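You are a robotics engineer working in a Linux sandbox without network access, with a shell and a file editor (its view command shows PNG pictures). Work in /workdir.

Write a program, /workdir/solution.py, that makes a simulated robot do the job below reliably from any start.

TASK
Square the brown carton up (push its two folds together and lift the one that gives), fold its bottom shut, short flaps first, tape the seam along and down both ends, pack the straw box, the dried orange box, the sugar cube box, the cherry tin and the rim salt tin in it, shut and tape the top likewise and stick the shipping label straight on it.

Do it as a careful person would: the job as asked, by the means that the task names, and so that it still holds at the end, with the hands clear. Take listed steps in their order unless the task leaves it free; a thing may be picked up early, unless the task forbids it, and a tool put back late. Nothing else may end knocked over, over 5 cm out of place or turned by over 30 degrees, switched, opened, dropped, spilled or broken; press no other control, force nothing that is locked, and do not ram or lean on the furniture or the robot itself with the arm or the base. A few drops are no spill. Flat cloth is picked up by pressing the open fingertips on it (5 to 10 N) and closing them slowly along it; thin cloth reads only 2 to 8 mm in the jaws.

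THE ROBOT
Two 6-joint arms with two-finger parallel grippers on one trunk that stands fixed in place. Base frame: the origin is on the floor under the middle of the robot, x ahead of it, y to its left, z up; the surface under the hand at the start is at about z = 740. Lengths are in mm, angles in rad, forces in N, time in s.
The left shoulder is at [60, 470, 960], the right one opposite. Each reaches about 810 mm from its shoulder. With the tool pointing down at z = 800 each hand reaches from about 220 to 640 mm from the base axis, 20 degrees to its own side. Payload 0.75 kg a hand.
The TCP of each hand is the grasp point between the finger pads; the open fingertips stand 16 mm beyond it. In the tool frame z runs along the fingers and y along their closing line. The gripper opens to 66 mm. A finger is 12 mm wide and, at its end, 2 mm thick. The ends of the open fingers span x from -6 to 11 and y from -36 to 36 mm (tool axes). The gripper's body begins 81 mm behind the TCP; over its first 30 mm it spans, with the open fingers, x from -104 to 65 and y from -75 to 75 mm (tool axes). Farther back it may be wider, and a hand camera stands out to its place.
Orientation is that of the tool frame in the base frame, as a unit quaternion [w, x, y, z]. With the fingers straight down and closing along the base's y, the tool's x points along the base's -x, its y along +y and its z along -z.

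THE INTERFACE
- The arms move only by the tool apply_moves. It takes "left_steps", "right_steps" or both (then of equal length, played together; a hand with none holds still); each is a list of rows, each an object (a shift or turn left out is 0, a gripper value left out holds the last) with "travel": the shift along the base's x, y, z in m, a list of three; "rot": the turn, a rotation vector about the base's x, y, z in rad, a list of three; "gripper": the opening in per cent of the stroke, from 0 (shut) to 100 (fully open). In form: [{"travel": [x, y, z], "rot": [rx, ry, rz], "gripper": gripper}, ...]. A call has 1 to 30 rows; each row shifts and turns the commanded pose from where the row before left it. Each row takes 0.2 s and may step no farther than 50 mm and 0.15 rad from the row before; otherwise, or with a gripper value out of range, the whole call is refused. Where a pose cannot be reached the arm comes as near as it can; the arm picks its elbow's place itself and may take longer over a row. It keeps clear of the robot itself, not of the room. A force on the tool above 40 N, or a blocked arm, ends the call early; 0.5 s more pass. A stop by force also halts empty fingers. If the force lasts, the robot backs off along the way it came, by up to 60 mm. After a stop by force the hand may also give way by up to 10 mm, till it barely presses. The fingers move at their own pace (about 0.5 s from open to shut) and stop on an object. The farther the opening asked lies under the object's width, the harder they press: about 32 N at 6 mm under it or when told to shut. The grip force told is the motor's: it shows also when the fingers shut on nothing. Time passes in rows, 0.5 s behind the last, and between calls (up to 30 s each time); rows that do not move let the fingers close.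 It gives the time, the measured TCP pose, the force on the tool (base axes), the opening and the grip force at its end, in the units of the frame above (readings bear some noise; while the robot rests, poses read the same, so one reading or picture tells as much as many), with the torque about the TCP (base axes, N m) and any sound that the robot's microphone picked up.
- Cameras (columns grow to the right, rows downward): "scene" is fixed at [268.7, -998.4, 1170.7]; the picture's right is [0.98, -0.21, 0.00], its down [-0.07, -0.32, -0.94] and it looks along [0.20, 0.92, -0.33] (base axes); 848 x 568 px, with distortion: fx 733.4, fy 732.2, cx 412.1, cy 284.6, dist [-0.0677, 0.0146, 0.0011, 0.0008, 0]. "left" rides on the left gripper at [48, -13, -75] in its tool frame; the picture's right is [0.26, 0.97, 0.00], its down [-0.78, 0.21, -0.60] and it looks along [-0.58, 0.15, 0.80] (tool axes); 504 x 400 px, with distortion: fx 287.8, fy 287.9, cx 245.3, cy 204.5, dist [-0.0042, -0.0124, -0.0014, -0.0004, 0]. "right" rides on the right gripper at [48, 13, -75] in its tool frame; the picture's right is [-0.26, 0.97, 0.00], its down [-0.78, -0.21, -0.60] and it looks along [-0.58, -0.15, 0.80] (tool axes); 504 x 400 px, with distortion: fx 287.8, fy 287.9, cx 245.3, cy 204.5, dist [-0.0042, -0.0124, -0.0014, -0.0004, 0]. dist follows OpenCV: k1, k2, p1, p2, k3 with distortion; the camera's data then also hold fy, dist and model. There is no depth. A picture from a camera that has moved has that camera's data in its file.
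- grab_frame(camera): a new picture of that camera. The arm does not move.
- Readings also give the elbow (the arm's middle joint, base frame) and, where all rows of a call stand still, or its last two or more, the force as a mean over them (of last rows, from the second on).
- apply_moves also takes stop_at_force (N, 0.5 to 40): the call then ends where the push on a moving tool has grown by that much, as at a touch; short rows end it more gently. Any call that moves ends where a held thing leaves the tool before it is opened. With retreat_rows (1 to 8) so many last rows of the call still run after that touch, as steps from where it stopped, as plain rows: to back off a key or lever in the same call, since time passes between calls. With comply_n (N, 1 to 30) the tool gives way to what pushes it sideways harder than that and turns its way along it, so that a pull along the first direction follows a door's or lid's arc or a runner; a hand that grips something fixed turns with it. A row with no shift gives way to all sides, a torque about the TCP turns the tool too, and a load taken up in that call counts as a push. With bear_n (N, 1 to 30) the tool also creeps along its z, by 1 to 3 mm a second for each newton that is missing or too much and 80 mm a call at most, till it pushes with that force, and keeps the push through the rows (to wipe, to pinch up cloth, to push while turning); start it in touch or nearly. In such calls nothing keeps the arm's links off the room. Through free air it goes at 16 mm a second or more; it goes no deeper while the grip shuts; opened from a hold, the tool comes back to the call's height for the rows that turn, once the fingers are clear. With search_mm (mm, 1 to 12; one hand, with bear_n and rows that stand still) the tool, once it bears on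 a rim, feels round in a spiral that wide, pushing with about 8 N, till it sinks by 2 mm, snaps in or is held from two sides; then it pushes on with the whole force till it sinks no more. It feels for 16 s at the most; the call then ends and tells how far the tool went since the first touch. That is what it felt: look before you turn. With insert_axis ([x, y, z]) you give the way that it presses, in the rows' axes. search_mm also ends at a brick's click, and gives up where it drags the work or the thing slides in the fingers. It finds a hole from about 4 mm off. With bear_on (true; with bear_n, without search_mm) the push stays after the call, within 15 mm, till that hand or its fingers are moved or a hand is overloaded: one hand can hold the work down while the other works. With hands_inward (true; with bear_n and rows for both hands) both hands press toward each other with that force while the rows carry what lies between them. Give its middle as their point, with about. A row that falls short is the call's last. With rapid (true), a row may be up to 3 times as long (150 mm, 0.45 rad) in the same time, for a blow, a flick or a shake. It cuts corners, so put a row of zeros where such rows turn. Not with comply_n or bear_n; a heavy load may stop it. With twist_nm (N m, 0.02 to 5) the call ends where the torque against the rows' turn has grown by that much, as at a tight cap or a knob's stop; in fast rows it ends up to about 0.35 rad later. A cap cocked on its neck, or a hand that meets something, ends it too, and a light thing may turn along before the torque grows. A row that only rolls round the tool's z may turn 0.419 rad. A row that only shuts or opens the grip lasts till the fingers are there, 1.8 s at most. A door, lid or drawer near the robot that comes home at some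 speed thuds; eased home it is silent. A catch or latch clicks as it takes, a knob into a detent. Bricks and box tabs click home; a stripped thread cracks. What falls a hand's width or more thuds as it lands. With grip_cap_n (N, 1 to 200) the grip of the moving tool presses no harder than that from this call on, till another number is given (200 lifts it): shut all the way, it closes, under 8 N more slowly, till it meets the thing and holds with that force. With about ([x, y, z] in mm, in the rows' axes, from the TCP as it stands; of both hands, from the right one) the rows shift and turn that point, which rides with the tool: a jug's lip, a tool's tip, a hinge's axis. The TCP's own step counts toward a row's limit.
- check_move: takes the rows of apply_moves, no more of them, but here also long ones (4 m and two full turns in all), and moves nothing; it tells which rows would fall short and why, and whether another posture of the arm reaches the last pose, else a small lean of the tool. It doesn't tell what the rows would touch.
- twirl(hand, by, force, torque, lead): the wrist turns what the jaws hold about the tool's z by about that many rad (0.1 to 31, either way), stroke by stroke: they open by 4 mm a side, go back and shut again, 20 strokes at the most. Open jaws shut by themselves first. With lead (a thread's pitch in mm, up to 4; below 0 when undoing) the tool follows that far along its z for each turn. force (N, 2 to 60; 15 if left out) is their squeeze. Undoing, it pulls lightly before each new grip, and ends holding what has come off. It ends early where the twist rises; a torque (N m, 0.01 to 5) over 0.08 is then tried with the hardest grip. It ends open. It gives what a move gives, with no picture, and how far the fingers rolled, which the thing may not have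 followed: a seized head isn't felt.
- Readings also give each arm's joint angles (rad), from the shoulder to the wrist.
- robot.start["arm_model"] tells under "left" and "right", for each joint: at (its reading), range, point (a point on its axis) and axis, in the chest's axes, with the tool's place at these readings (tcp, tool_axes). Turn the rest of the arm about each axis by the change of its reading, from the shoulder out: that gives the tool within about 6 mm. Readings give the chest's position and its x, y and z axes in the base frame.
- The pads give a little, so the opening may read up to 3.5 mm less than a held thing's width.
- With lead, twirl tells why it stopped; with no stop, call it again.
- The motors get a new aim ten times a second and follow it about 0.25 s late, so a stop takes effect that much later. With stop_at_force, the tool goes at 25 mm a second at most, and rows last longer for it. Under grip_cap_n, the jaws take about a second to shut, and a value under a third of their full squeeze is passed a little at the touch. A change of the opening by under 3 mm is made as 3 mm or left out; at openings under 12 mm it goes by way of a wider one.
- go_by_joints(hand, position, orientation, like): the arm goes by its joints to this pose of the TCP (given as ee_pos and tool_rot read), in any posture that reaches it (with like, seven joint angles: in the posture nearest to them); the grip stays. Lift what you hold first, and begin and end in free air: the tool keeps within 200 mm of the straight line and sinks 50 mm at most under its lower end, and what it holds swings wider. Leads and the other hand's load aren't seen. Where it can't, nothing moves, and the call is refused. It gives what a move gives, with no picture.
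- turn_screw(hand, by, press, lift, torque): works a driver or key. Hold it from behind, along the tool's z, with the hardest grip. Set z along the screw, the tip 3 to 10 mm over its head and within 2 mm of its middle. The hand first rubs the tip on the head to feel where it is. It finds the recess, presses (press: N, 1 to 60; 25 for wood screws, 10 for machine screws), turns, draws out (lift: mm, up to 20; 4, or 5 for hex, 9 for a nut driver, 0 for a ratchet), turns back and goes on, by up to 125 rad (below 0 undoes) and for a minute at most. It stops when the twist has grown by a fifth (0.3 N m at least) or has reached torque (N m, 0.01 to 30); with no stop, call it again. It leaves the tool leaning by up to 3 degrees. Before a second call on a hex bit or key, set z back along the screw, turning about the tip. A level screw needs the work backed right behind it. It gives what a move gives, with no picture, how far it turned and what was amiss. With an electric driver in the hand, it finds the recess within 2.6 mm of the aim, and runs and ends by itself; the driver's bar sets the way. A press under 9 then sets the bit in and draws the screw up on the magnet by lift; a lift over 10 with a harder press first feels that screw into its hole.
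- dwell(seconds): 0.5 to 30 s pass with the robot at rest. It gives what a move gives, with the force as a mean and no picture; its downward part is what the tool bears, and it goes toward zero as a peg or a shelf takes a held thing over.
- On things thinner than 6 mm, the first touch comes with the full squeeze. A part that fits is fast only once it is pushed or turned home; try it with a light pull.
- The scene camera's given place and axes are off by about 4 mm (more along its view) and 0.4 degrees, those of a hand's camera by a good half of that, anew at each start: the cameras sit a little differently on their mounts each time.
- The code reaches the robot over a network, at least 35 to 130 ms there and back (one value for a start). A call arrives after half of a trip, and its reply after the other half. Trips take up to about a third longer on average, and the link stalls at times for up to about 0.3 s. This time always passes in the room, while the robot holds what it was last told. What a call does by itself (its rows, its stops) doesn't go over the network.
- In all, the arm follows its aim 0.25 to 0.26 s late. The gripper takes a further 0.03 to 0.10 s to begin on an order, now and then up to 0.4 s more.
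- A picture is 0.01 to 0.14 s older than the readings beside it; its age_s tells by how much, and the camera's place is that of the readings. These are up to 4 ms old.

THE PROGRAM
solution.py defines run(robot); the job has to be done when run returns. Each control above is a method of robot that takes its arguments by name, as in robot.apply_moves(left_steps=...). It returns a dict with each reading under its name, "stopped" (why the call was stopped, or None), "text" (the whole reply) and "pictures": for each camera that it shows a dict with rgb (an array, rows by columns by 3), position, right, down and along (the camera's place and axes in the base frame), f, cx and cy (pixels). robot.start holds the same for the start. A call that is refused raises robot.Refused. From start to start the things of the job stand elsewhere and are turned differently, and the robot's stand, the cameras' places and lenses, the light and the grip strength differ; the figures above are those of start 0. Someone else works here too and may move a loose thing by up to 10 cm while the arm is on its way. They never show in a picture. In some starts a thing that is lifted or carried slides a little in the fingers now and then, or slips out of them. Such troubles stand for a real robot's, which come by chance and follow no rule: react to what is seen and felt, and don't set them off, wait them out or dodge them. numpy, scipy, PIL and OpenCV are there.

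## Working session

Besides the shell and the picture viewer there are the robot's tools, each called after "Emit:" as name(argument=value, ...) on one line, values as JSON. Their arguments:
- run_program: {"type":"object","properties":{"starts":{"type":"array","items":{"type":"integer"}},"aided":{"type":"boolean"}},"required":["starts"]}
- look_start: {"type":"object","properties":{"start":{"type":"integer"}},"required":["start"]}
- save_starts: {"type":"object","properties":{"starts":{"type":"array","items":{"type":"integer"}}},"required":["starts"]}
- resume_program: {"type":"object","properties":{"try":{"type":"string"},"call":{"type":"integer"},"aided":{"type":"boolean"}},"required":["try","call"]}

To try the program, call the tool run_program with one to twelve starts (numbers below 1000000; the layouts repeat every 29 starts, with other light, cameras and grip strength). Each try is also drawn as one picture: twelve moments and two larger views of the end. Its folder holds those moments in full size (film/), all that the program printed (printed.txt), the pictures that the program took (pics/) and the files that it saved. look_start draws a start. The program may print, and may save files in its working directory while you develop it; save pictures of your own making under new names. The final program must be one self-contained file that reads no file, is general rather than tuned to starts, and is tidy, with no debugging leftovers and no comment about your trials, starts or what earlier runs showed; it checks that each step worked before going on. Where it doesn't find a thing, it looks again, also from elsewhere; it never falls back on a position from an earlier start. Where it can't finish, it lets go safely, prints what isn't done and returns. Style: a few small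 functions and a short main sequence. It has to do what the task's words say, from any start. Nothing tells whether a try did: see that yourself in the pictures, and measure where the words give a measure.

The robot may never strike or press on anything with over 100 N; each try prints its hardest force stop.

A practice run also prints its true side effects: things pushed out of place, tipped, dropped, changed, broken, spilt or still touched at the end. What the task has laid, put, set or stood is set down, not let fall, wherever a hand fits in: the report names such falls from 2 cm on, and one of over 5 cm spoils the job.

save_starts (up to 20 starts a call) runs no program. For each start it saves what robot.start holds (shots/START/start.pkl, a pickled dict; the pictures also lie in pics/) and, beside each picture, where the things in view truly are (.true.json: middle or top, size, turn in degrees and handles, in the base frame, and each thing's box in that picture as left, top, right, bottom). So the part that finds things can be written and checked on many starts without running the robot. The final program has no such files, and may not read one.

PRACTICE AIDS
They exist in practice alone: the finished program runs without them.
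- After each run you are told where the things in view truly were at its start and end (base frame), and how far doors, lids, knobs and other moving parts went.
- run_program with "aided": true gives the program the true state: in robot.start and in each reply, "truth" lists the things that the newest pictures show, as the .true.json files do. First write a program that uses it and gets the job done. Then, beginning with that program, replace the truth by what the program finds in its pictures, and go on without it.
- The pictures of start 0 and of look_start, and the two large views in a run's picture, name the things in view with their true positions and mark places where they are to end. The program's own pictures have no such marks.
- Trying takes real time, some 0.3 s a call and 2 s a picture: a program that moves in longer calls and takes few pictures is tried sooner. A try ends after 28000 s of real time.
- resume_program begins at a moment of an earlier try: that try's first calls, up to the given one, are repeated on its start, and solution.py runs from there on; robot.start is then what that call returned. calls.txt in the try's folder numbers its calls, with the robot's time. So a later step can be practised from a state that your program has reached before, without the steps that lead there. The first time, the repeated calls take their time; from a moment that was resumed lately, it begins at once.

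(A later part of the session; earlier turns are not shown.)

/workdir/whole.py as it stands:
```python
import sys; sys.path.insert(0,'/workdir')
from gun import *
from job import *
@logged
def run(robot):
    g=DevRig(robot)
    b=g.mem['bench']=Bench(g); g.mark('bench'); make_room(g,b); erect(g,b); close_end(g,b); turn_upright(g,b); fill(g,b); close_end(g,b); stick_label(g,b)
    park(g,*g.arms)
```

```bash
cd /workdir && cat job.py; cat whole.py gun.py dev.py fake.py t15.py
```

```text
from steps import *
from contextlib import suppress


# ---------------------------------------------------------------- sharing out the table

class Bench:
    """The things on the table, and the places where the carton has its short flaps folded, is taped and is packed."""

    def __init__(self, rig):
        self.flat, views = persist(3, lambda attempt: survey(rig), lambda: park(rig, *rig.arms))
        self.items, self.gun, self.label = all_items(), tape_gun(), shipping_label()
        views += [look_at(rig, arm, *at) for arm, at in ((rig.left, (450, 380)), (rig.right, (500, -430)))]
        for thing in (*self.items, self.gun, self.label):
            if not thing.find(views[-2:]):
                thing.find(views)
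            seek(rig, thing); rig.item(thing, 'seen')
        self.gun_home = self.gun.pose
        self.plan(rig)

    def plan(self, rig):
        corners = [apply(self.flat, block(0 * Z, (274, 410, 0)))] + [apply(item.pose, item.parts[0]) for item in self.items]
        self.sure = cv2.convexHull(np.vstack(corners)[:, :2].astype(np.float32))
        self.packed, self.carton = [], None
        x = np.clip(410, self.flat[0, 3] - 60, self.flat[0, 3] + 40)

        def off_gun(place):
            return min(20, clearance(footprint(place), self.gun.solids()))

        self.short = max(((x, y, 3) for y in (-30, -10, 10)), key=off_gun)
        self.taping = max(((x - back, y, 60) for y in (-70, -55, -45, -35) for back in (0, 20, 35)), key=off_gun)
        places = [(x + more, 470 - np.sqrt(565 ** 2 - (x + more - 60) ** 2), heading)
                  for more in (0, -20, 20, 40) for heading in (85, 75, 100)]
        self.packing = min(places, key=lambda place: sum(self.hinders(rig.left, item, item.pose, place) for item in self.items))

    def solids(self, item, *more):
        """The table, and all else that a hand has to keep clear of while it takes this item."""
        others = [thing for thing in (*self.items, self.gun) if thing is not item and thing not in self.packed]
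        return [(pose((500, 0, TABLE - 56)), (900, 2000, 100)), *more, *(solid for thing in others for solid in thing.solids())]

    def hinders(self, arm, item, at, packing):
        """True if an item there is in the carton's way, or cannot be packed from there."""
        stops = [standing(*place, 0) for place in (self.short, self.taping, packing, self.short)]
        passage = [upright_solid(between(a, b, t)) for a, b in zip(stops, stops[1:]) for t in (0, 0.33, 0.67)]
        passage += [(self.flat @ pose(Y * 230), (50, 50, 100))] * (self.carton is None)
        return (clearance(item.rim(at), passage) < 8
                or best_grip(arm, item, at, packing_grips(item), self.solids(item, upright_solid(stops[2])))[0] < 0.08)


def footprint(place):
    return apply(standing(*place, 30), lattice((-124, -89, 0), (124, 89, 0), 15))


def packing_grips(item):
    return [pose(axes=turn(Z, yaw)) @ item_grip(item, item.slot[2]) for yaw in yaws(item)]


def any_grips(item):
    """Grips from the plainest to the farthest reaching. A box that is taken askew turns square in the fingers."""
    end, askew = item.size[0] / 2 - 18, 0.9 * (STROKE - item.size[1]) + 10
    extras = [(0, 0)] + [(along, yaw) for yaw in (0, askew, -askew) for along in (end, -end)] * (not item.round)
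    return [pose(X * along, turn(Z, yaw + more)) @ item_grip(item, pitch, tilt) for tilt in (0, 18, -18) for along, more in extras
            for pitch in (0, 20, -20, 35, -35, 50, -50) for yaw in yaws(item)]


def best_grip(arm, item, at, grips, solids):
    """The first grip that leaves ample room, or else the roomiest, and that room: below 0 there is none."""
    best = -2, None
    for grip in grips:
        way = lifting(arm, at @ grip)
        room = ease(arm, way)
        if room > best[0]:
            best = max(best, (min(room, clearance(swept(arm, item, way), solids) / 40), grip), key=lambda option: option[0])
        if best[0] > 0.18:
            break
    return best


def free_spot(arm, bench, item, grip, obstacle):
    """Where the table is sure to be, the item is no longer in the way, and the hand can set it down."""
    solids = bench.solids(item, (obstacle[0], np.add(obstacle[1], (20, 20, 0))))
    spots = sorted(((x, y) for x in range(240, 660, 20) for y in range(100, 600, 20)
                    if cv2.pointPolygonTest(bench.sure, (x, y), True) > item.size[1] / 4),
                   key=lambda spot: np.hypot(spot[0] - bench.flat[0, 3], spot[1] - 300))
    for margin in (25, 12):
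        for at in (on_table(*spot, heading) for spot in spots for heading in range(0, 360, 30)):
            if (clearance(item.rim(at), solids[1:]) > margin and best_grip(arm, item, at, [grip], solids)[0] > 0.1
                    and not bench.hinders(arm, item, at, bench.packing)):
                return at
    raise Failed(f"there is no room for the {item.name}")


# ---------------------------------------------------------------- moving the items

def withdraw(rig, *arms):
    """Let go, lift the hands straight off and park them."""
    for arm in arms:
        rig.resync(arm)
        with suppress(Failed):
            rig.grip(arm, min(STROKE, rig.width(arm) + 14), grip_cap_n=200)
            rig.go(arm, *(higher(arm, arm.goal, max(0, 1010 - arm.goal[2, 3]) * share) for share in (0.3, 1)))
    park(rig, *arms)


def pick_up(rig, arm, item, choose):
    """Take the item with the grip that choose() finds for the place where it lies. Returns that grip."""
    for _ in range(4):
        grip, expected = choose(), item.pose
        way = lifting(arm, item.pose @ grip)
        above(rig, {arm: way[-1]}, 0, {arm: STROKE})
        rig.go(arm, easiest(arm, [[way[0] @ pose(X * by)] for by in (30, 15, 0)], 0.05)[0], speed=180)
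        found = item.find([rig.look(arm)], item.tumbled); rig.item(item, 'seen')
        if found and np.all(np.less(gap(expected, item.pose), (12, 0.2))):
            break
        rig.go(arm, way[-1], speed=180)
        seek(rig, item, not found)
        if np.all(np.less(gap(expected, item.pose), (6, 0.1))):
            above(rig, {arm: way[-1]}, 0, {arm: STROKE})
            break
    else:
        raise Failed(f"the {item.name} is not seen clearly")
    way = lifting(arm, item.pose @ grip)
    rig.go(arm, way[0], way[1], grip=STROKE if grip[1, 1] ** 2 < 0.95 and not item.round else opening(item))
    rig.settle(arm)
    rig.go(arm, way[2], speed=60)
    rig.settle(arm, within=2.5)
    rig.grip(arm, 0, grip_cap_n=12); rig.item(item, 'gripped', arm, grip)
    if not holds(rig, arm, item):
        raise Failed(f"the fingers missed the {item.name}")
    rig.go(arm, shifted(way[2], Z * 10), speed=50)
    rig.go(arm, *way[3:], grip_cap_n=200); rig.item(item, 'lifted', arm, grip)
    return grip


def holds(rig, arm, item):
    return abs(rig.width(arm) - item.size[1] - 2) < 9


def set_down(rig, arm, item, way):
    """Follow the way to its end, or till the item meets the ground a little sooner, let go there and come back."""
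    above(rig, {arm: way[0]}, 0)
    rig.go(arm, way[1])
    rig.settle(arm, within=2)
    rig.go(arm, *way[2:-1], speed=90)
    rig.settle(arm); rig.item(item, 'over', arm)
    with suppress(Failed):
        rig.go(arm, way[-1], speed=50); rig.item(item, 'down', arm)
    rig.grip(arm, rig.width(arm) + 14)
    rig.go(arm, *way[-2::-1]); rig.item(item, 'left', arm)


def carry(rig, arm, item, choose, way_for):
    """Pick the item up and set it down by the way that suits its grip. If that fails, it goes back where it was."""
    grip = pick_up(rig, arm, item, choose)
    try:
        set_down(rig, arm, item, way_for(grip))
    except Failed:
        if holds(rig, arm, item):
            rig.go(arm, higher(arm, arm.goal, max(0, 990 - arm.goal[2, 3])))
            set_down(rig, arm, item, lowering(arm, item.pose @ grip))
        raise


def lowering(arm, tool):
    way = lifting(arm, shifted(tool, Z))
    return [way[-1], *way[:3]]


def move_item(rig, bench, arm, item, obstacle, spot):
    def choose():
        room, grip = best_grip(arm, item, item.pose, any_grips(item), bench.solids(item, obstacle))
        if room < 0.02:
            raise Failed(f"the {item.name} is out of reach")
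        return grip

    def way_for(grip):
        targets.append(spot(grip))
        return lowering(arm, targets[0] @ grip)

    targets = []
    carry(rig, arm, item, choose, way_for)
    item.pose, item.floor = targets[0], targets[0][2, 3] - TABLE
    seek(rig, item)


def recover_item(rig, item):
    withdraw(rig, *rig.arms)
    seek(rig, item, True); rig.item(item, 'seen'); print(item.size)


def clear_away(rig, bench, item, obstacle):
    """Move an item that hinders. What the left hand cannot reach, the right one passes it by way of the flat carton."""
    left, right = rig.arms
    if best_grip(left, item, item.pose, any_grips(item), bench.solids(item, obstacle))[0] < 0.08:
        middle = [on_table(bench.flat[0, 3], 0, heading, 11) for heading in range(0, 360, 30)]
        move_item(rig, bench, right, item, obstacle, lambda grip: max(middle, key=lambda at: min(
            ease(right, lifting(right, at @ grip)), best_grip(left, item, at, any_grips(item), [])[0])))
        park(rig, right)
    move_item(rig, bench, left, item, obstacle, lambda grip: free_spot(left, bench, item, grip, obstacle))


def pack(rig, bench, item):
    arm, walls = rig.left, upright_solid(bench.carton)

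    def choose():
        for _ in range(3):
            room, grip = best_grip(arm, item, item.pose, packing_grips(item), bench.solids(item, walls))
            if room > 0.03:
                return grip
            clear_away(rig, bench, item, walls)
        raise Failed(f"the {item.name} cannot be taken from where it lies")

    carry(rig, arm, item, choose, lambda grip: stowing(arm, bench.carton, item))


# ---------------------------------------------------------------- the job

def retry(rig, step, tries=3):
    return persist(tries, step, lambda: withdraw(rig, *rig.arms))


def make_room(rig, bench):
    def clear(item):
        if bench.hinders(rig.left, item, item.pose, bench.packing):
            clear_away(rig, bench, item, (bench.flat, (274, 410, 20)))

    for item in bench.items:
        persist(4, lambda attempt: clear(item), lambda: recover_item(rig, item))
    park(rig, *rig.arms); rig.mark('cleared')


def erect(rig, bench):
    def find(*squares):
        bench.carton, square, _ = locate(rig, bench.carton, squares=squares); rig.where(bench.carton, square)
        return square

    def square(attempt):
        angle = find(2, 40, 65, 92)
        for _ in range(3):
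            if angle < 80:
                bench.carton = open_further(rig, bench.carton, angle if angle > 12 else 2, min(16 + 2 * attempt, 22), bench.gun)
                angle = find(42, 65, 2) if angle < 20 else find(92, 65, 40)
        if angle < 80:
            raise Failed("the carton did not stay square")

    def stand(attempt):
        if attempt:
            find(92)
        goal = standing(*bench.short, ON_FLAPS)
        stand_up(rig, bench.carton, goal)
        bench.carton = locate(rig, goal)[0]; rig.where(bench.carton)

    bench.carton = bench.flat @ pose(Y * (LENGTH + WIDTH) / 2) @ lying(2)
    retry(rig, square, 6); rig.mark('square')
    retry(rig, stand); rig.mark('stood')


def bring(rig, bench, place, uppers):
    """Find the standing carton and slide it to this place. Returns the angles of its upper flaps."""
    goal = standing(*place, bench.carton[2, 3] - TABLE)
    for _ in range(4):
        bench.carton, square, flaps = locate(rig, bench.carton, uppers); rig.where(bench.carton, square, flaps)
        if np.all(np.less(gap(bench.carton, goal), (15, 0.1))) or max(flaps[::2]) > 25:
            return flaps
        swivel(rig, bench.carton, goal)
        bench.carton = goal
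    raise Failed("the carton could not be slid into place")


def tape(rig, bench):
    """Tape the seam that the left hand holds shut. The gun goes back to its place whatever comes of it."""
    right = rig.right
    lifted = persist(3, lambda attempt: take_gun(rig, bench.gun), lambda: withdraw(rig, right))
    if gap(bench.gun.pose, bench.gun_home)[0] < 45:
        bench.gun.pose = bench.gun_home
    try:
        rig.go(right, *turning_round(right, lifted)); rig.gun('hanging')
        grip = gun_in_hand(rig); print('in hand', rig.dbg); rig.mark('gun')
        tape_seam(rig, bench.carton, grip)
    finally:
        if has_gun(rig):
            put_gun_back(rig, bench.gun.pose)


def close_end(rig, bench):
    half_folded = [(0, 0, 0, 78), (0, 78, 0, 0)]
    sprung = [(50, 80, 50, 80), (0, 80, 50, 80), (50, 80, 0, 80)]

    def short_flaps(attempt):
        bring(rig, bench, bench.short, [OPEN, *(half_folded + [SHORT_SHUT]) * (attempt > 0)])
        fold_short_flaps(rig, bench.carton); rig.mark('short')
        if min(bring(rig, bench, bench.taping, [SHORT_SHUT, *half_folded, OPEN])[1::2]) < 50:
            raise Failed("a short flap did not stay folded")

    def seam(attempt):
        flaps = bring(rig, bench, bench.taping, [*sprung, SHORT_SHUT, SHUT]) if attempt else SHORT_SHUT
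        fold_long_flaps(rig, bench.carton, flaps); rig.mark('long')
        check_shut([rig.right])
        tape(rig, bench)
        lift(rig, rig.left, 100)
        check_shut(rig.arms)

    def check_shut(arms):
        bench.carton, square, flaps = locate(rig, bench.carton, [SHUT, *sprung], arms); rig.where(bench.carton, square, flaps)
        if min(flaps) < 70:
            raise Failed("a long flap did not stay shut")

    retry(rig, short_flaps); rig.mark('swivelled')
    retry(rig, seam); rig.mark('taped')


def turn_upright(rig, bench):
    def turn_over(attempt):
        if attempt:
            bench.carton = locate(rig, bench.carton, [SHUT])[0]
        goal = standing(*bench.packing, ON_BOTTOM)
        flip(rig, bench.carton, goal); rig.mark('flipped')
        bench.carton = locate(rig, goal)[0]

    retry(rig, turn_over)
    retry(rig, lambda attempt: bring(rig, bench, bench.packing, [OPEN]))
    park(rig, rig.right); rig.mark('upright')


def fill(rig, bench):
    def stow(item, attempt):
        if attempt:
            bring(rig, bench, bench.packing, [OPEN])
            park(rig, rig.right)
            if shows_inside(rig, bench.carton, item):
                return
            seek(rig, item, True); rig.item(item, 'seen'); print(item.size)
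        pack(rig, bench, item)
        if not shows_inside(rig, bench.carton, item):
            raise Failed(f"the {item.name} is not in the carton")

    for item in bench.items:
        retry(rig, lambda attempt: stow(item, attempt), 5)
        bench.packed.append(item)
    rig.mark('filled')


def stick_label(rig, bench):
    left, right = rig.arms
    closed = bench.carton, (LENGTH + 2 * BOARD, WIDTH + 2 * BOARD, 2 * ON_BOTTOM)

    def merit(choice):
        askew, spot = choice
        taking, leaving = peeling(right, bench.label.pose, askew), laying(right, spot, label_grip(askew, 52))
< truncated lines 350-422 >
...     except Exception: print('FAILED',traceback.format_exc()[-900:])
        L=open('log.txt').read().split('\n'); print('\n'.join(l[:110] for l in L if l.startswith(('Trying','FAILED','DONE','label off'))), [l[8:] for l in L if l.startswith('== mark')][-1:])
    return run
import pickle,sys,os
from core import *
np.set_printoptions(suppress=True,linewidth=200,precision=2)
class DevRig(Rig):
    n=0; verbose=True
    def __init__(s,robot):
        s.truth={}; s.mem={}; s.states={}; super().__init__(robot)
    def take(s,r):
        s.seen=[]
        for t in r.get('truth') or []: s.truth[t['name']]=t; s.seen.append(t['name'])
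        return super().take(r)
    def call(s,control,**k):
        r=super().call(control,**k); s.n+=1
        if control=='apply_moves':
            with open('load.pkl','ab') as f: pickle.dump([(a.name,a.q,a.true_joints(a.read),a.slack,s.force(a),np.array(r[a.name+'_wrist_torque'])) for a in s.arms],f)
        extra=[l for l in r['text'].split('\n') if not l.startswith(('stops so far','left_','right_','time_s','chest','left joints','right joints','pictures','truth'))]
        if extra and control!='grab_frame': print(f'  #{s.n} >>',extra)
        return r
    def show(s,tag='',*arms):
        for a in arms or s.arms:
            t,g=a.tool,a.goal
            print(f"#{s.n} {tag} {a.name[0]} p{np.round(t[:3,3]).astype(int)} e{np.round(t[:3,3]-g[:3,3],1)} er{np.round(np.degrees(rotvec(t[:3,:3]@g[:3,:3].T)),1)} F{np.round(s.force(a)).astype(int)} w{s.width(a)} q{np.round(a.read,1)}")
    def snap(s,cam='scene',tag=''):
        cam=getattr(cam,'name',cam)
        r=s.call('grab_frame',camera=cam); p=r['pictures'][cam]; name=f'p_{s.n:03d}{tag}_{cam}'
        cv2.imwrite(name+'.png',p['rgb'][:,:,::-1])
        pickle.dump(dict(pic=p,truth=r.get('truth'),r={k:v for k,v in s.reply.items() if k not in('pictures','truth')},arms=s.arms,tones=s.tones),open(name+'.pkl','wb'))
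        return p
    def look(s,arm=None,tag=''):
        name=arm.name if arm else 'scene'
        view=View(s.snap(name,tag),arm); s.tones.setdefault(name,view.balance(s.tones.get(name))); return view
    def angles(s,tag=''):
        import io,contextlib
        b=io.StringIO()
        with contextlib.redirect_stdout(b): s._angles('')
        l=b.getvalue().split(' ',1)[1].strip(); print(f'#{s.n} {tag}',l if l!=getattr(s,'_last','') else '='); s._last=l
    def _angles(s,tag=''):
        t=s.truth; c=t.get('brown carton',{}); i=t.get('brown carton inside',{})
        short=lambda k:''.join(w[0] if w not in('back','bottom') else {'back':'k','bottom':'B'}[w] for w in k.split()[2:]).replace('tf','T').replace('Bf','B')
        print(f'#{s.n} {tag}','front' ,c.get('centre') if 'brown carton' in s.seen else None,c.get('yaw'),c.get('tilt'),'in',i.get('top'),i.get('yaw'),' '.join(f"{short(k)}={t[k]['now']:.{1 if 'wall' in k else 0}f}" for k in sorted(s.seen) if 'now' in t[k] and 'carton' in k and abs(t[k]['now'])>.9 and 'back wall' not in k))
    def item(s,it,tag,arm=None,grip=None):
        t=s.truth.get({'tape gun':'red tape gun'}.get(it.name,it.name),{}); fresh='' if t.get('name') in s.seen else 'STALE'
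        out=f"#{s.n} {it.name[:6]} {tag} true {t.get('centre')} {t.get('yaw')} tilt {t.get('tilt')} {fresh}"
        if tag=='seen': out+=f" est {np.round(it.dbg[1],1)} score {it.dbg[0]:.2f} m {it.dbg[2]:.2f}"
        if arm: out+=f" w {s.width(arm)} e {np.round(arm.tool[:3,3]-arm.goal[:3,3],1)} F {np.round(s.force(arm))}"
        if grip is not None: out+=f" held {np.round(apply(arm.tool@inverse(grip),Z*it.size[2]/2),1)}"
        print(out)
    def lab(s,tag):
        t=s.truth['shipping label']; print(f'#{s.n} label {tag}',t['centre'],t['yaw'],'tilt',t['tilt'],t['foot_top_z'],{k:v for k,v in t.items() if k not in('name','centre','size','yaw','tilt','foot_top_z','box')} if tag=='dabbed' else '','' if 'shipping label' in s.seen else 'STALE','e',np.round(s.right.tool[:3,3]-s.right.goal[:3,3]),'F',np.round(s.force(s.right)),np.round(s.force(s.left)))
    def where(s,C,square=0,flaps=()):
        print(f'#{s.n} located',np.round(C[:3,3],1),round(bearing(C[:3,0])-90,1),'sq',round(square,1),np.round(flaps),'m',round(s.dbg[1],2),end=' | '); s.angles()
    def mark(s,name):
        while name in s.states: name+='2'
        d={k:v for k,v in s.__dict__.items() if k not in('robot','reply','states')}
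        s.states[name]=pickle.dumps(d); pickle.dump(s.states,open('marks.pkl','wb')); print(f'== mark {name} at call {s.n}')
    @classmethod
    def resume(cls,robot,run,name):
        s=cls.__new__(cls); s.states=pickle.load(open(f'/workdir/runs/{run}/marks.pkl','rb'))
        s.__dict__.update(pickle.loads(s.states[name])); s.robot=robot; s.heard=''
        s.states={k:s.states[k] for k in list(s.states)[:list(s.states).index(name)+1]}
        for a in s.arms: a.adrift=getattr(a,'adrift',False); a.load=getattr(a,'load',np.zeros(3))
        s.take(robot.start); pickle.dump(s.states,open('marks.pkl','wb')); return s
DOWN=turn(Y,180)
def cal0(rig):
    rig.left.offset=np.radians([0.53,-0.1,0.1,-0.14,-2.0,0.3]); rig.left.mount=vec(3.8,1.4,-3.6,*np.radians([.19,-.43,0]))
    rig.right.offset=np.radians([1.48,0.0,-0.02,-3.08,-1.0,1.97]); rig.right.mount=vec(-1.9,-.2,2.5,*np.radians([-.25,-.15,0]))
    for a in rig.arms: rig.resync(a)
def viewpose(arm,eye,at,down):
    return pose(eye,axes_from(np.array(at,float)-eye,y=np.array(down,float)))@inverse(arm.camera)
def load(f):
    d=pickle.load(open(f,'rb')); cam=f.split('_')[-1][:-4]
    arm={'left':d['arms'][0],'right':d['arms'][1]}.get(cam); v=View(d['pic'],arm); v.d=d; v.balance(d.get('tones',{}).get(cam)); return v
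def ortho(v,frame,ur,vr,s=3,grid=20,gamma=.55):
    """picture of the xy plane of frame; x to the right, y up"""
    u=np.arange(ur[0],ur[1],1/s); w=np.arange(vr[1],vr[0],-1/s); U,V=np.meshgrid(u,w)
    uv=v.project(apply(frame,np.stack([U,V,0*U],-1))).astype(np.float32)
    im=cv2.remap(v.rgb[:,:,::-1],uv[...,0],uv[...,1],cv2.INTER_CUBIC); im=np.clip(255*(im/255.)**gamma,0,255).astype(np.uint8); o=im.copy()
    for a in range(int(np.ceil(ur[0]/grid))*grid,ur[1],grid):
        c=int((a-ur[0])*s); cv2.line(o,(c,0),(c,9999),(0,255,0),1); cv2.putText(im,str(a),(c+2,12),0,.4,(0,255,255),1)
    for a in range(int(np.ceil(vr[0]/grid))*grid,vr[1],grid):
        c=int((vr[1]-a)*s); cv2.line(o,(0,c),(9999,c),(0,255,0),1); cv2.putText(im,str(a),(2,c-2),0,.4,(0,255,255),1)
    return cv2.addWeighted(im,.75,o,.25,0)

def overlay(v,parts,colours=None,size=200,pad=14,reach=3):
    marks,at,n=outline(v,parts,spacing=4)
    if len(at)<5: return None
    c=(at.min(0)+at.max(0))/2; r=np.ptp(at,axis=0).max()/2+pad; s=size/2/r
    M=np.array([[s,0,size/2-s*c[0]],[0,s,size/2-s*c[1]]]); im=cv2.warpAffine(v.rgb[:,:,::-1],M,(size,size),flags=cv2.INTER_CUBIC)
    im=np.clip(255*(im/255.)**.7,0,255).astype(np.uint8); P=lambda p:tuple(np.round(M@np.r_[p,1]).astype(int).tolist())
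    if colours:
        f,e=find_steps(*colours(v),at,n,reach)
        for p in e[f]: cv2.circle(im,P(p),1,(255,0,0),-1)
    for p in at: cv2.circle(im,P(p),0,(0,255,0),-1)
    return im
def sheet(ims,cols,name='/workdir/v/m.png'):
    ims=[i for i in ims if i is not None]; ims+=[ims[0]*0]*(-len(ims)%cols)
    cv2.imwrite(name,np.vstack([np.hstack(ims[k:k+cols]) for k in range(0,len(ims),cols)]))
"""offline reach + collision check"""
from lay import *
from scipy.spatial.distance import cdist
import functools
def boxpts(lo,hi,n=(3,3,2)): return np.stack(np.meshgrid(*[np.linspace(a,b,k) for a,b,k in zip(lo,hi,n)],indexing='ij'),-1).reshape(-1,3)
@functools.cache
def handpts(w):
    P=[boxpts((-22,-75,-105),(22,75,-78),(2,7,2)),boxpts((45,-30,-97),(65,30,-75),(2,3,2)),boxpts((-103,-22,-135),(-60,22,-98),(3,3,3)),boxpts((-30,-30,-200),(30,30,-105),(2,2,4))]
    for s in(1,-1):
        for z,xs,t in((16,(-1.2,8.6),2),(-6,(-7,12.9),11.7),(-28,(-17,20),17),(-50,(-27,27),20),(-78,(-27,27),20)):
            P.append([(x,s*(w/2+y),z) for x in xs for y in(0,t)])
    return np.vstack(P)
def sd(P,M,size):
    q=np.abs(apply(inverse(M),P))-np.array(size)/2
    return np.linalg.norm(np.maximum(q,0),axis=-1)+np.minimum(q.max(-1),0)
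def obstacles(i):
    t=truth(i); F=on_table(*flat(t)); O={}
    for k,v in t.items():
        if 'carton' in k or 'label' in k or 'gun' in k: continue
        O[k]=(pose(v['centre'],turn(Z,v['yaw'])),v['size'])
    l=t['shipping label']; M=pose(l['centre'],turn(Z,l['yaw']+90))
    O['label']=(M,(114,76,2)); O['feeder']=(M@pose((26,0,-38)),(106,100,74))
    G=F@pose((39,-313,29),turn(Z,5))
    if os.path.exists('/workdir/guns.pkl'):
        g=pickle.load(open('/workdir/guns.pkl','rb')).get(i)
        if g is not None: G=pose(g['centre'],turn(Z,g['yaw']))
    O['roll']=(G@pose((36.5,9.5,-2)),(100,100,54)); O['handle']=(G@pose((-88,-17,0)),(130,20,36)); O['nose']=(G@pose((115,-35,0)),(80,56,58))
    O['platform']=(pose((32,0,683)),(300,1600,300)); O['table']=(pose((600,0,690)),(700,2000,100))
    O['leaflet']=(F@pose((215+45,-50,120),turn(Y,22)),(4,330,260))
    return O,F,G
class Fake(Rig):
    def __init__(s,i):
        s.i=i; s.O,s.F,s.G=obstacles(i); s.left,s.right=s.arms=Arm('left',1),Arm('right',-1); s.mem={}; s.tag=''; s.near={}; s.skip=set(); s.worst={}; s.held={}
        for a in s.arms: a.q=a.read=parked(a); a.w=66
    def resync(s,a): pass
    def angles(s,tag=''): s.tag=tag or s.tag
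    def show(s,*a): pass
    def force(s,a): return np.array([0,0,100.*(apply(a.goal,(-1.2,0,16))[2]<(852 if 'box' in s.O else 740))])
    def snap(s,*a,**k): pass
    def mark(s,*a): pass
    def call(s,*a,**k): pass
    def settle(s,*a,**k): pass
    def jump(s,arm,q): arm.q=arm.read=q
    def width(s,arm): return arm.w
    def body(s,arm):
        T,pts,_=arm.chain(arm.q); sh,el,wr=pts[0],pts[2],pts[3]
        H=apply(T,handpts(arm.w)); A=np.vstack([np.linspace(wr,el,7),np.linspace(el,sh,6)[1:4]])
        if arm in s.held: H=np.vstack([H,apply(T,s.held[arm])])
        return np.vstack([H,A]),np.r_[np.zeros(len(H)),np.full(len(A),38)]
    def note(s,k,d):
        k=k+'/'+s.fn
        if d<s.near.get(k,(1e9,))[0]: s.near[k]=(d,s.tag)
    def play(s,tracks,grips=None,loads=None,**o):
        for a,w in (grips or {}).items(): a.w=w
        f=sys._getframe(1)
        while f.f_code.co_name in('move','go','swing','grip','bear','both','above','press','lift','roll','dab','<genexpr>'): f=f.f_back
        s.fn=f.f_code.co_name; O=[(k,inverse(M),np.array(z)/2) for k,(M,z) in s.O.items() if k not in s.skip]
        Rm=np.array([o[1][:3,:3].T for o in O]); Tm=np.array([o[1][:3,3] for o in O])[:,None]; Hm=np.array([o[2] for o in O])[:,None]; B={}
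        for i in range(max(map(len,tracks.values()))):
            for a,tr in tracks.items():
                q=tr[min(i,len(tr)-1)]; s.note(a.name[0]+'-jointstep',15-np.abs(q-a.q).max()*30); a.q=a.read=q
                P,r=B[a]=s.body(a); D=np.abs(P@Rm+Tm)-Hm; E=np.maximum(D,0); D=(np.sqrt((E*E).sum(-1))+np.minimum(D.max(-1),0)-r).min(1)
                for (k,_,_),d in zip(O,D):
                    if d<20: s.note(a.name[0]+'-'+k,d+(10 if k=='table' else 0))
                s.note(a.name[0]+'-reach',605-np.linalg.norm(a.chain(q)[1][3]-a.shoulder))
                s.note(a.name[0]+'-range',np.degrees(min((q-LOW).min(),(HIGH-q).min())))
            (P,r),(Q,u)=[B[a] if a in B else B.setdefault(a,s.body(a)) for a in s.arms]
            if P[:,1].min()-Q[:,1].max()<100: s.note('arms',(cdist(P,Q)-r[:,None]-u).min()-8)
        return True
def check(fn,layouts=range(29),lim=8,quiet=False):
    B={}
    for i in layouts:
        g=Fake(i)
        try: fn(g)
        except Failed as e: B.setdefault(f'FAIL@{g.tag}:{str(e)[:14]}',[]).append(str(i))
        for k,(d,t) in g.near.items():
            if d<lim: B.setdefault(f'{k}@{t}',[]).append(f'{i}:{d:.0f}')
    if not quiet:
        for k,v in B.items(): print('  ',k,' '.join(v[:12]),f'(+{len(v)-12})' if len(v)>12 else '')
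    return B

from see import *
def things_of(i):
    t=truth(i); items=all_items(); gun=tape_gun(); lab=shipping_label()
    for it in items: it.pose=on_table(*t[it.name]['centre'][:2],t[it.name]['yaw'])
    g=pickle.load(open('/workdir/guns.pkl','rb'))[i]; gun.pose=on_table(*g['centre'][:2],g['yaw'])
    l=t['shipping label']; lab.pose=on_table(*l['centre'][:2],l['yaw']+90)
    return items,gun,lab,on_table(*flat(t))
from fake import *
import job,see
from job import *
def stub(g):
    def find(s,views,t=0): s.dbg=0,0,0; s.pose=on_table(*s.pose[:2,3],bearing(s.pose[:3,0]),s.floor); return True
    Thing.find=find
    Fake.look=lambda s,arm=None:None
    def item(s,it,tag,arm=None,grip=None):
        s.tag=it.name[:3]+'-'+tag
        if tag=='seen': s.O.pop(it.name,0); s.cur=it
        
    Fake.item=item; Fake.where=Fake.tp=lambda *a:0; Fake.lab=lambda s,t:setattr(s,'tag','lab-'+t); Fake.heard=property(lambda s:'rip'*9,lambda s,v:0); Fake.dbg=0
    Fake.gun=lambda s,t:(setattr(s,'tag','gun-'+t),s.skip.update(('roll','handle','nose')) if t!='let go' else s.skip.clear())
    def mark(s,n): s.tag='after-'+n
    Fake.mark=mark
    Fake.width=lambda s,arm:22 if not hasattr(s,'cur') or s.cur.name=='tape gun' else s.cur.size[1]
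    def loc(rig,guess,upper=[(0,0,0,0)],arms=None,squares=(90,)):
        arms=arms or rig.arms; t=rig.tag; rig.tag='locate'
        for back,aside in((60,230),(130,120))[:3-len(arms)]:
            rig.swing({arm: aim_camera(arm, guess[:3, 3], [(-back - more, (aside + more) * arm.side, 330) for more in (0, 50, 100)]) for arm in arms})
        rig.tag='after-locate-'+t
        return guess,squares[0],upper[0]
    import see
    def lat(rig,e,p,d):
        rig.swing({rig.left: aim_camera(rig.left, e[:3, 3], [(-130,110,230) + vec(-0.6, 1, 0) * more for more in (0, 40, 80)])}); return e
    def ins(rig,carton,item):
        target = apply(carton, (item.slot[0], 0, 0)); back = unit((rig.left.shoulder - target) * (1, 1, 0))
        rig.swing({rig.left: aim_camera(rig.left, target, [back * by + Z * 330 for by in range(40, 200, 30)])}); return True
    job.label_at=lat; job.shows_inside=ins; job.persist=lambda n,step,rec:step(0)
    job.locate=loc; job.gun_in_hand=lambda rig:pose((-52,-16,-4),turn(Y,-47)@turn(X,180))
def whole(g):
    stub(g); b=Bench.__new__(Bench); b.items,b.gun,b.label,b.flat=things_of(g.i); b.plan(g); b.gun_home=b.gun.pose
    make_room(g,b); erect(g,b); close_end(g,b); turn_upright(g,b)
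    fill(g,b); close_end(g,b); g.O['box']=(b.carton,(247,177,105)); g.skip.add('label'); stick_label(g,b)
def one(i):
    import io,contextlib
    with contextlib.redirect_stdout(io.StringIO()): return check(whole,[i],6,True)
if __name__=='__main__':
    import multiprocessing as mp; B={}
    for b in mp.Pool(2).map(one,[int(a) for a in sys.argv[1:]] or range(29),1):
        for k,v in b.items(): B.setdefault(k,[]).extend(v)
    for k,v in B.items():
        if 'carton' not in k and 'handle/take' not in k and 'arms/fold_long' not in k: print('  ',k,' '.join(v[:12]),f'(+{len(v)-12})' if len(v)>12 else '')
```

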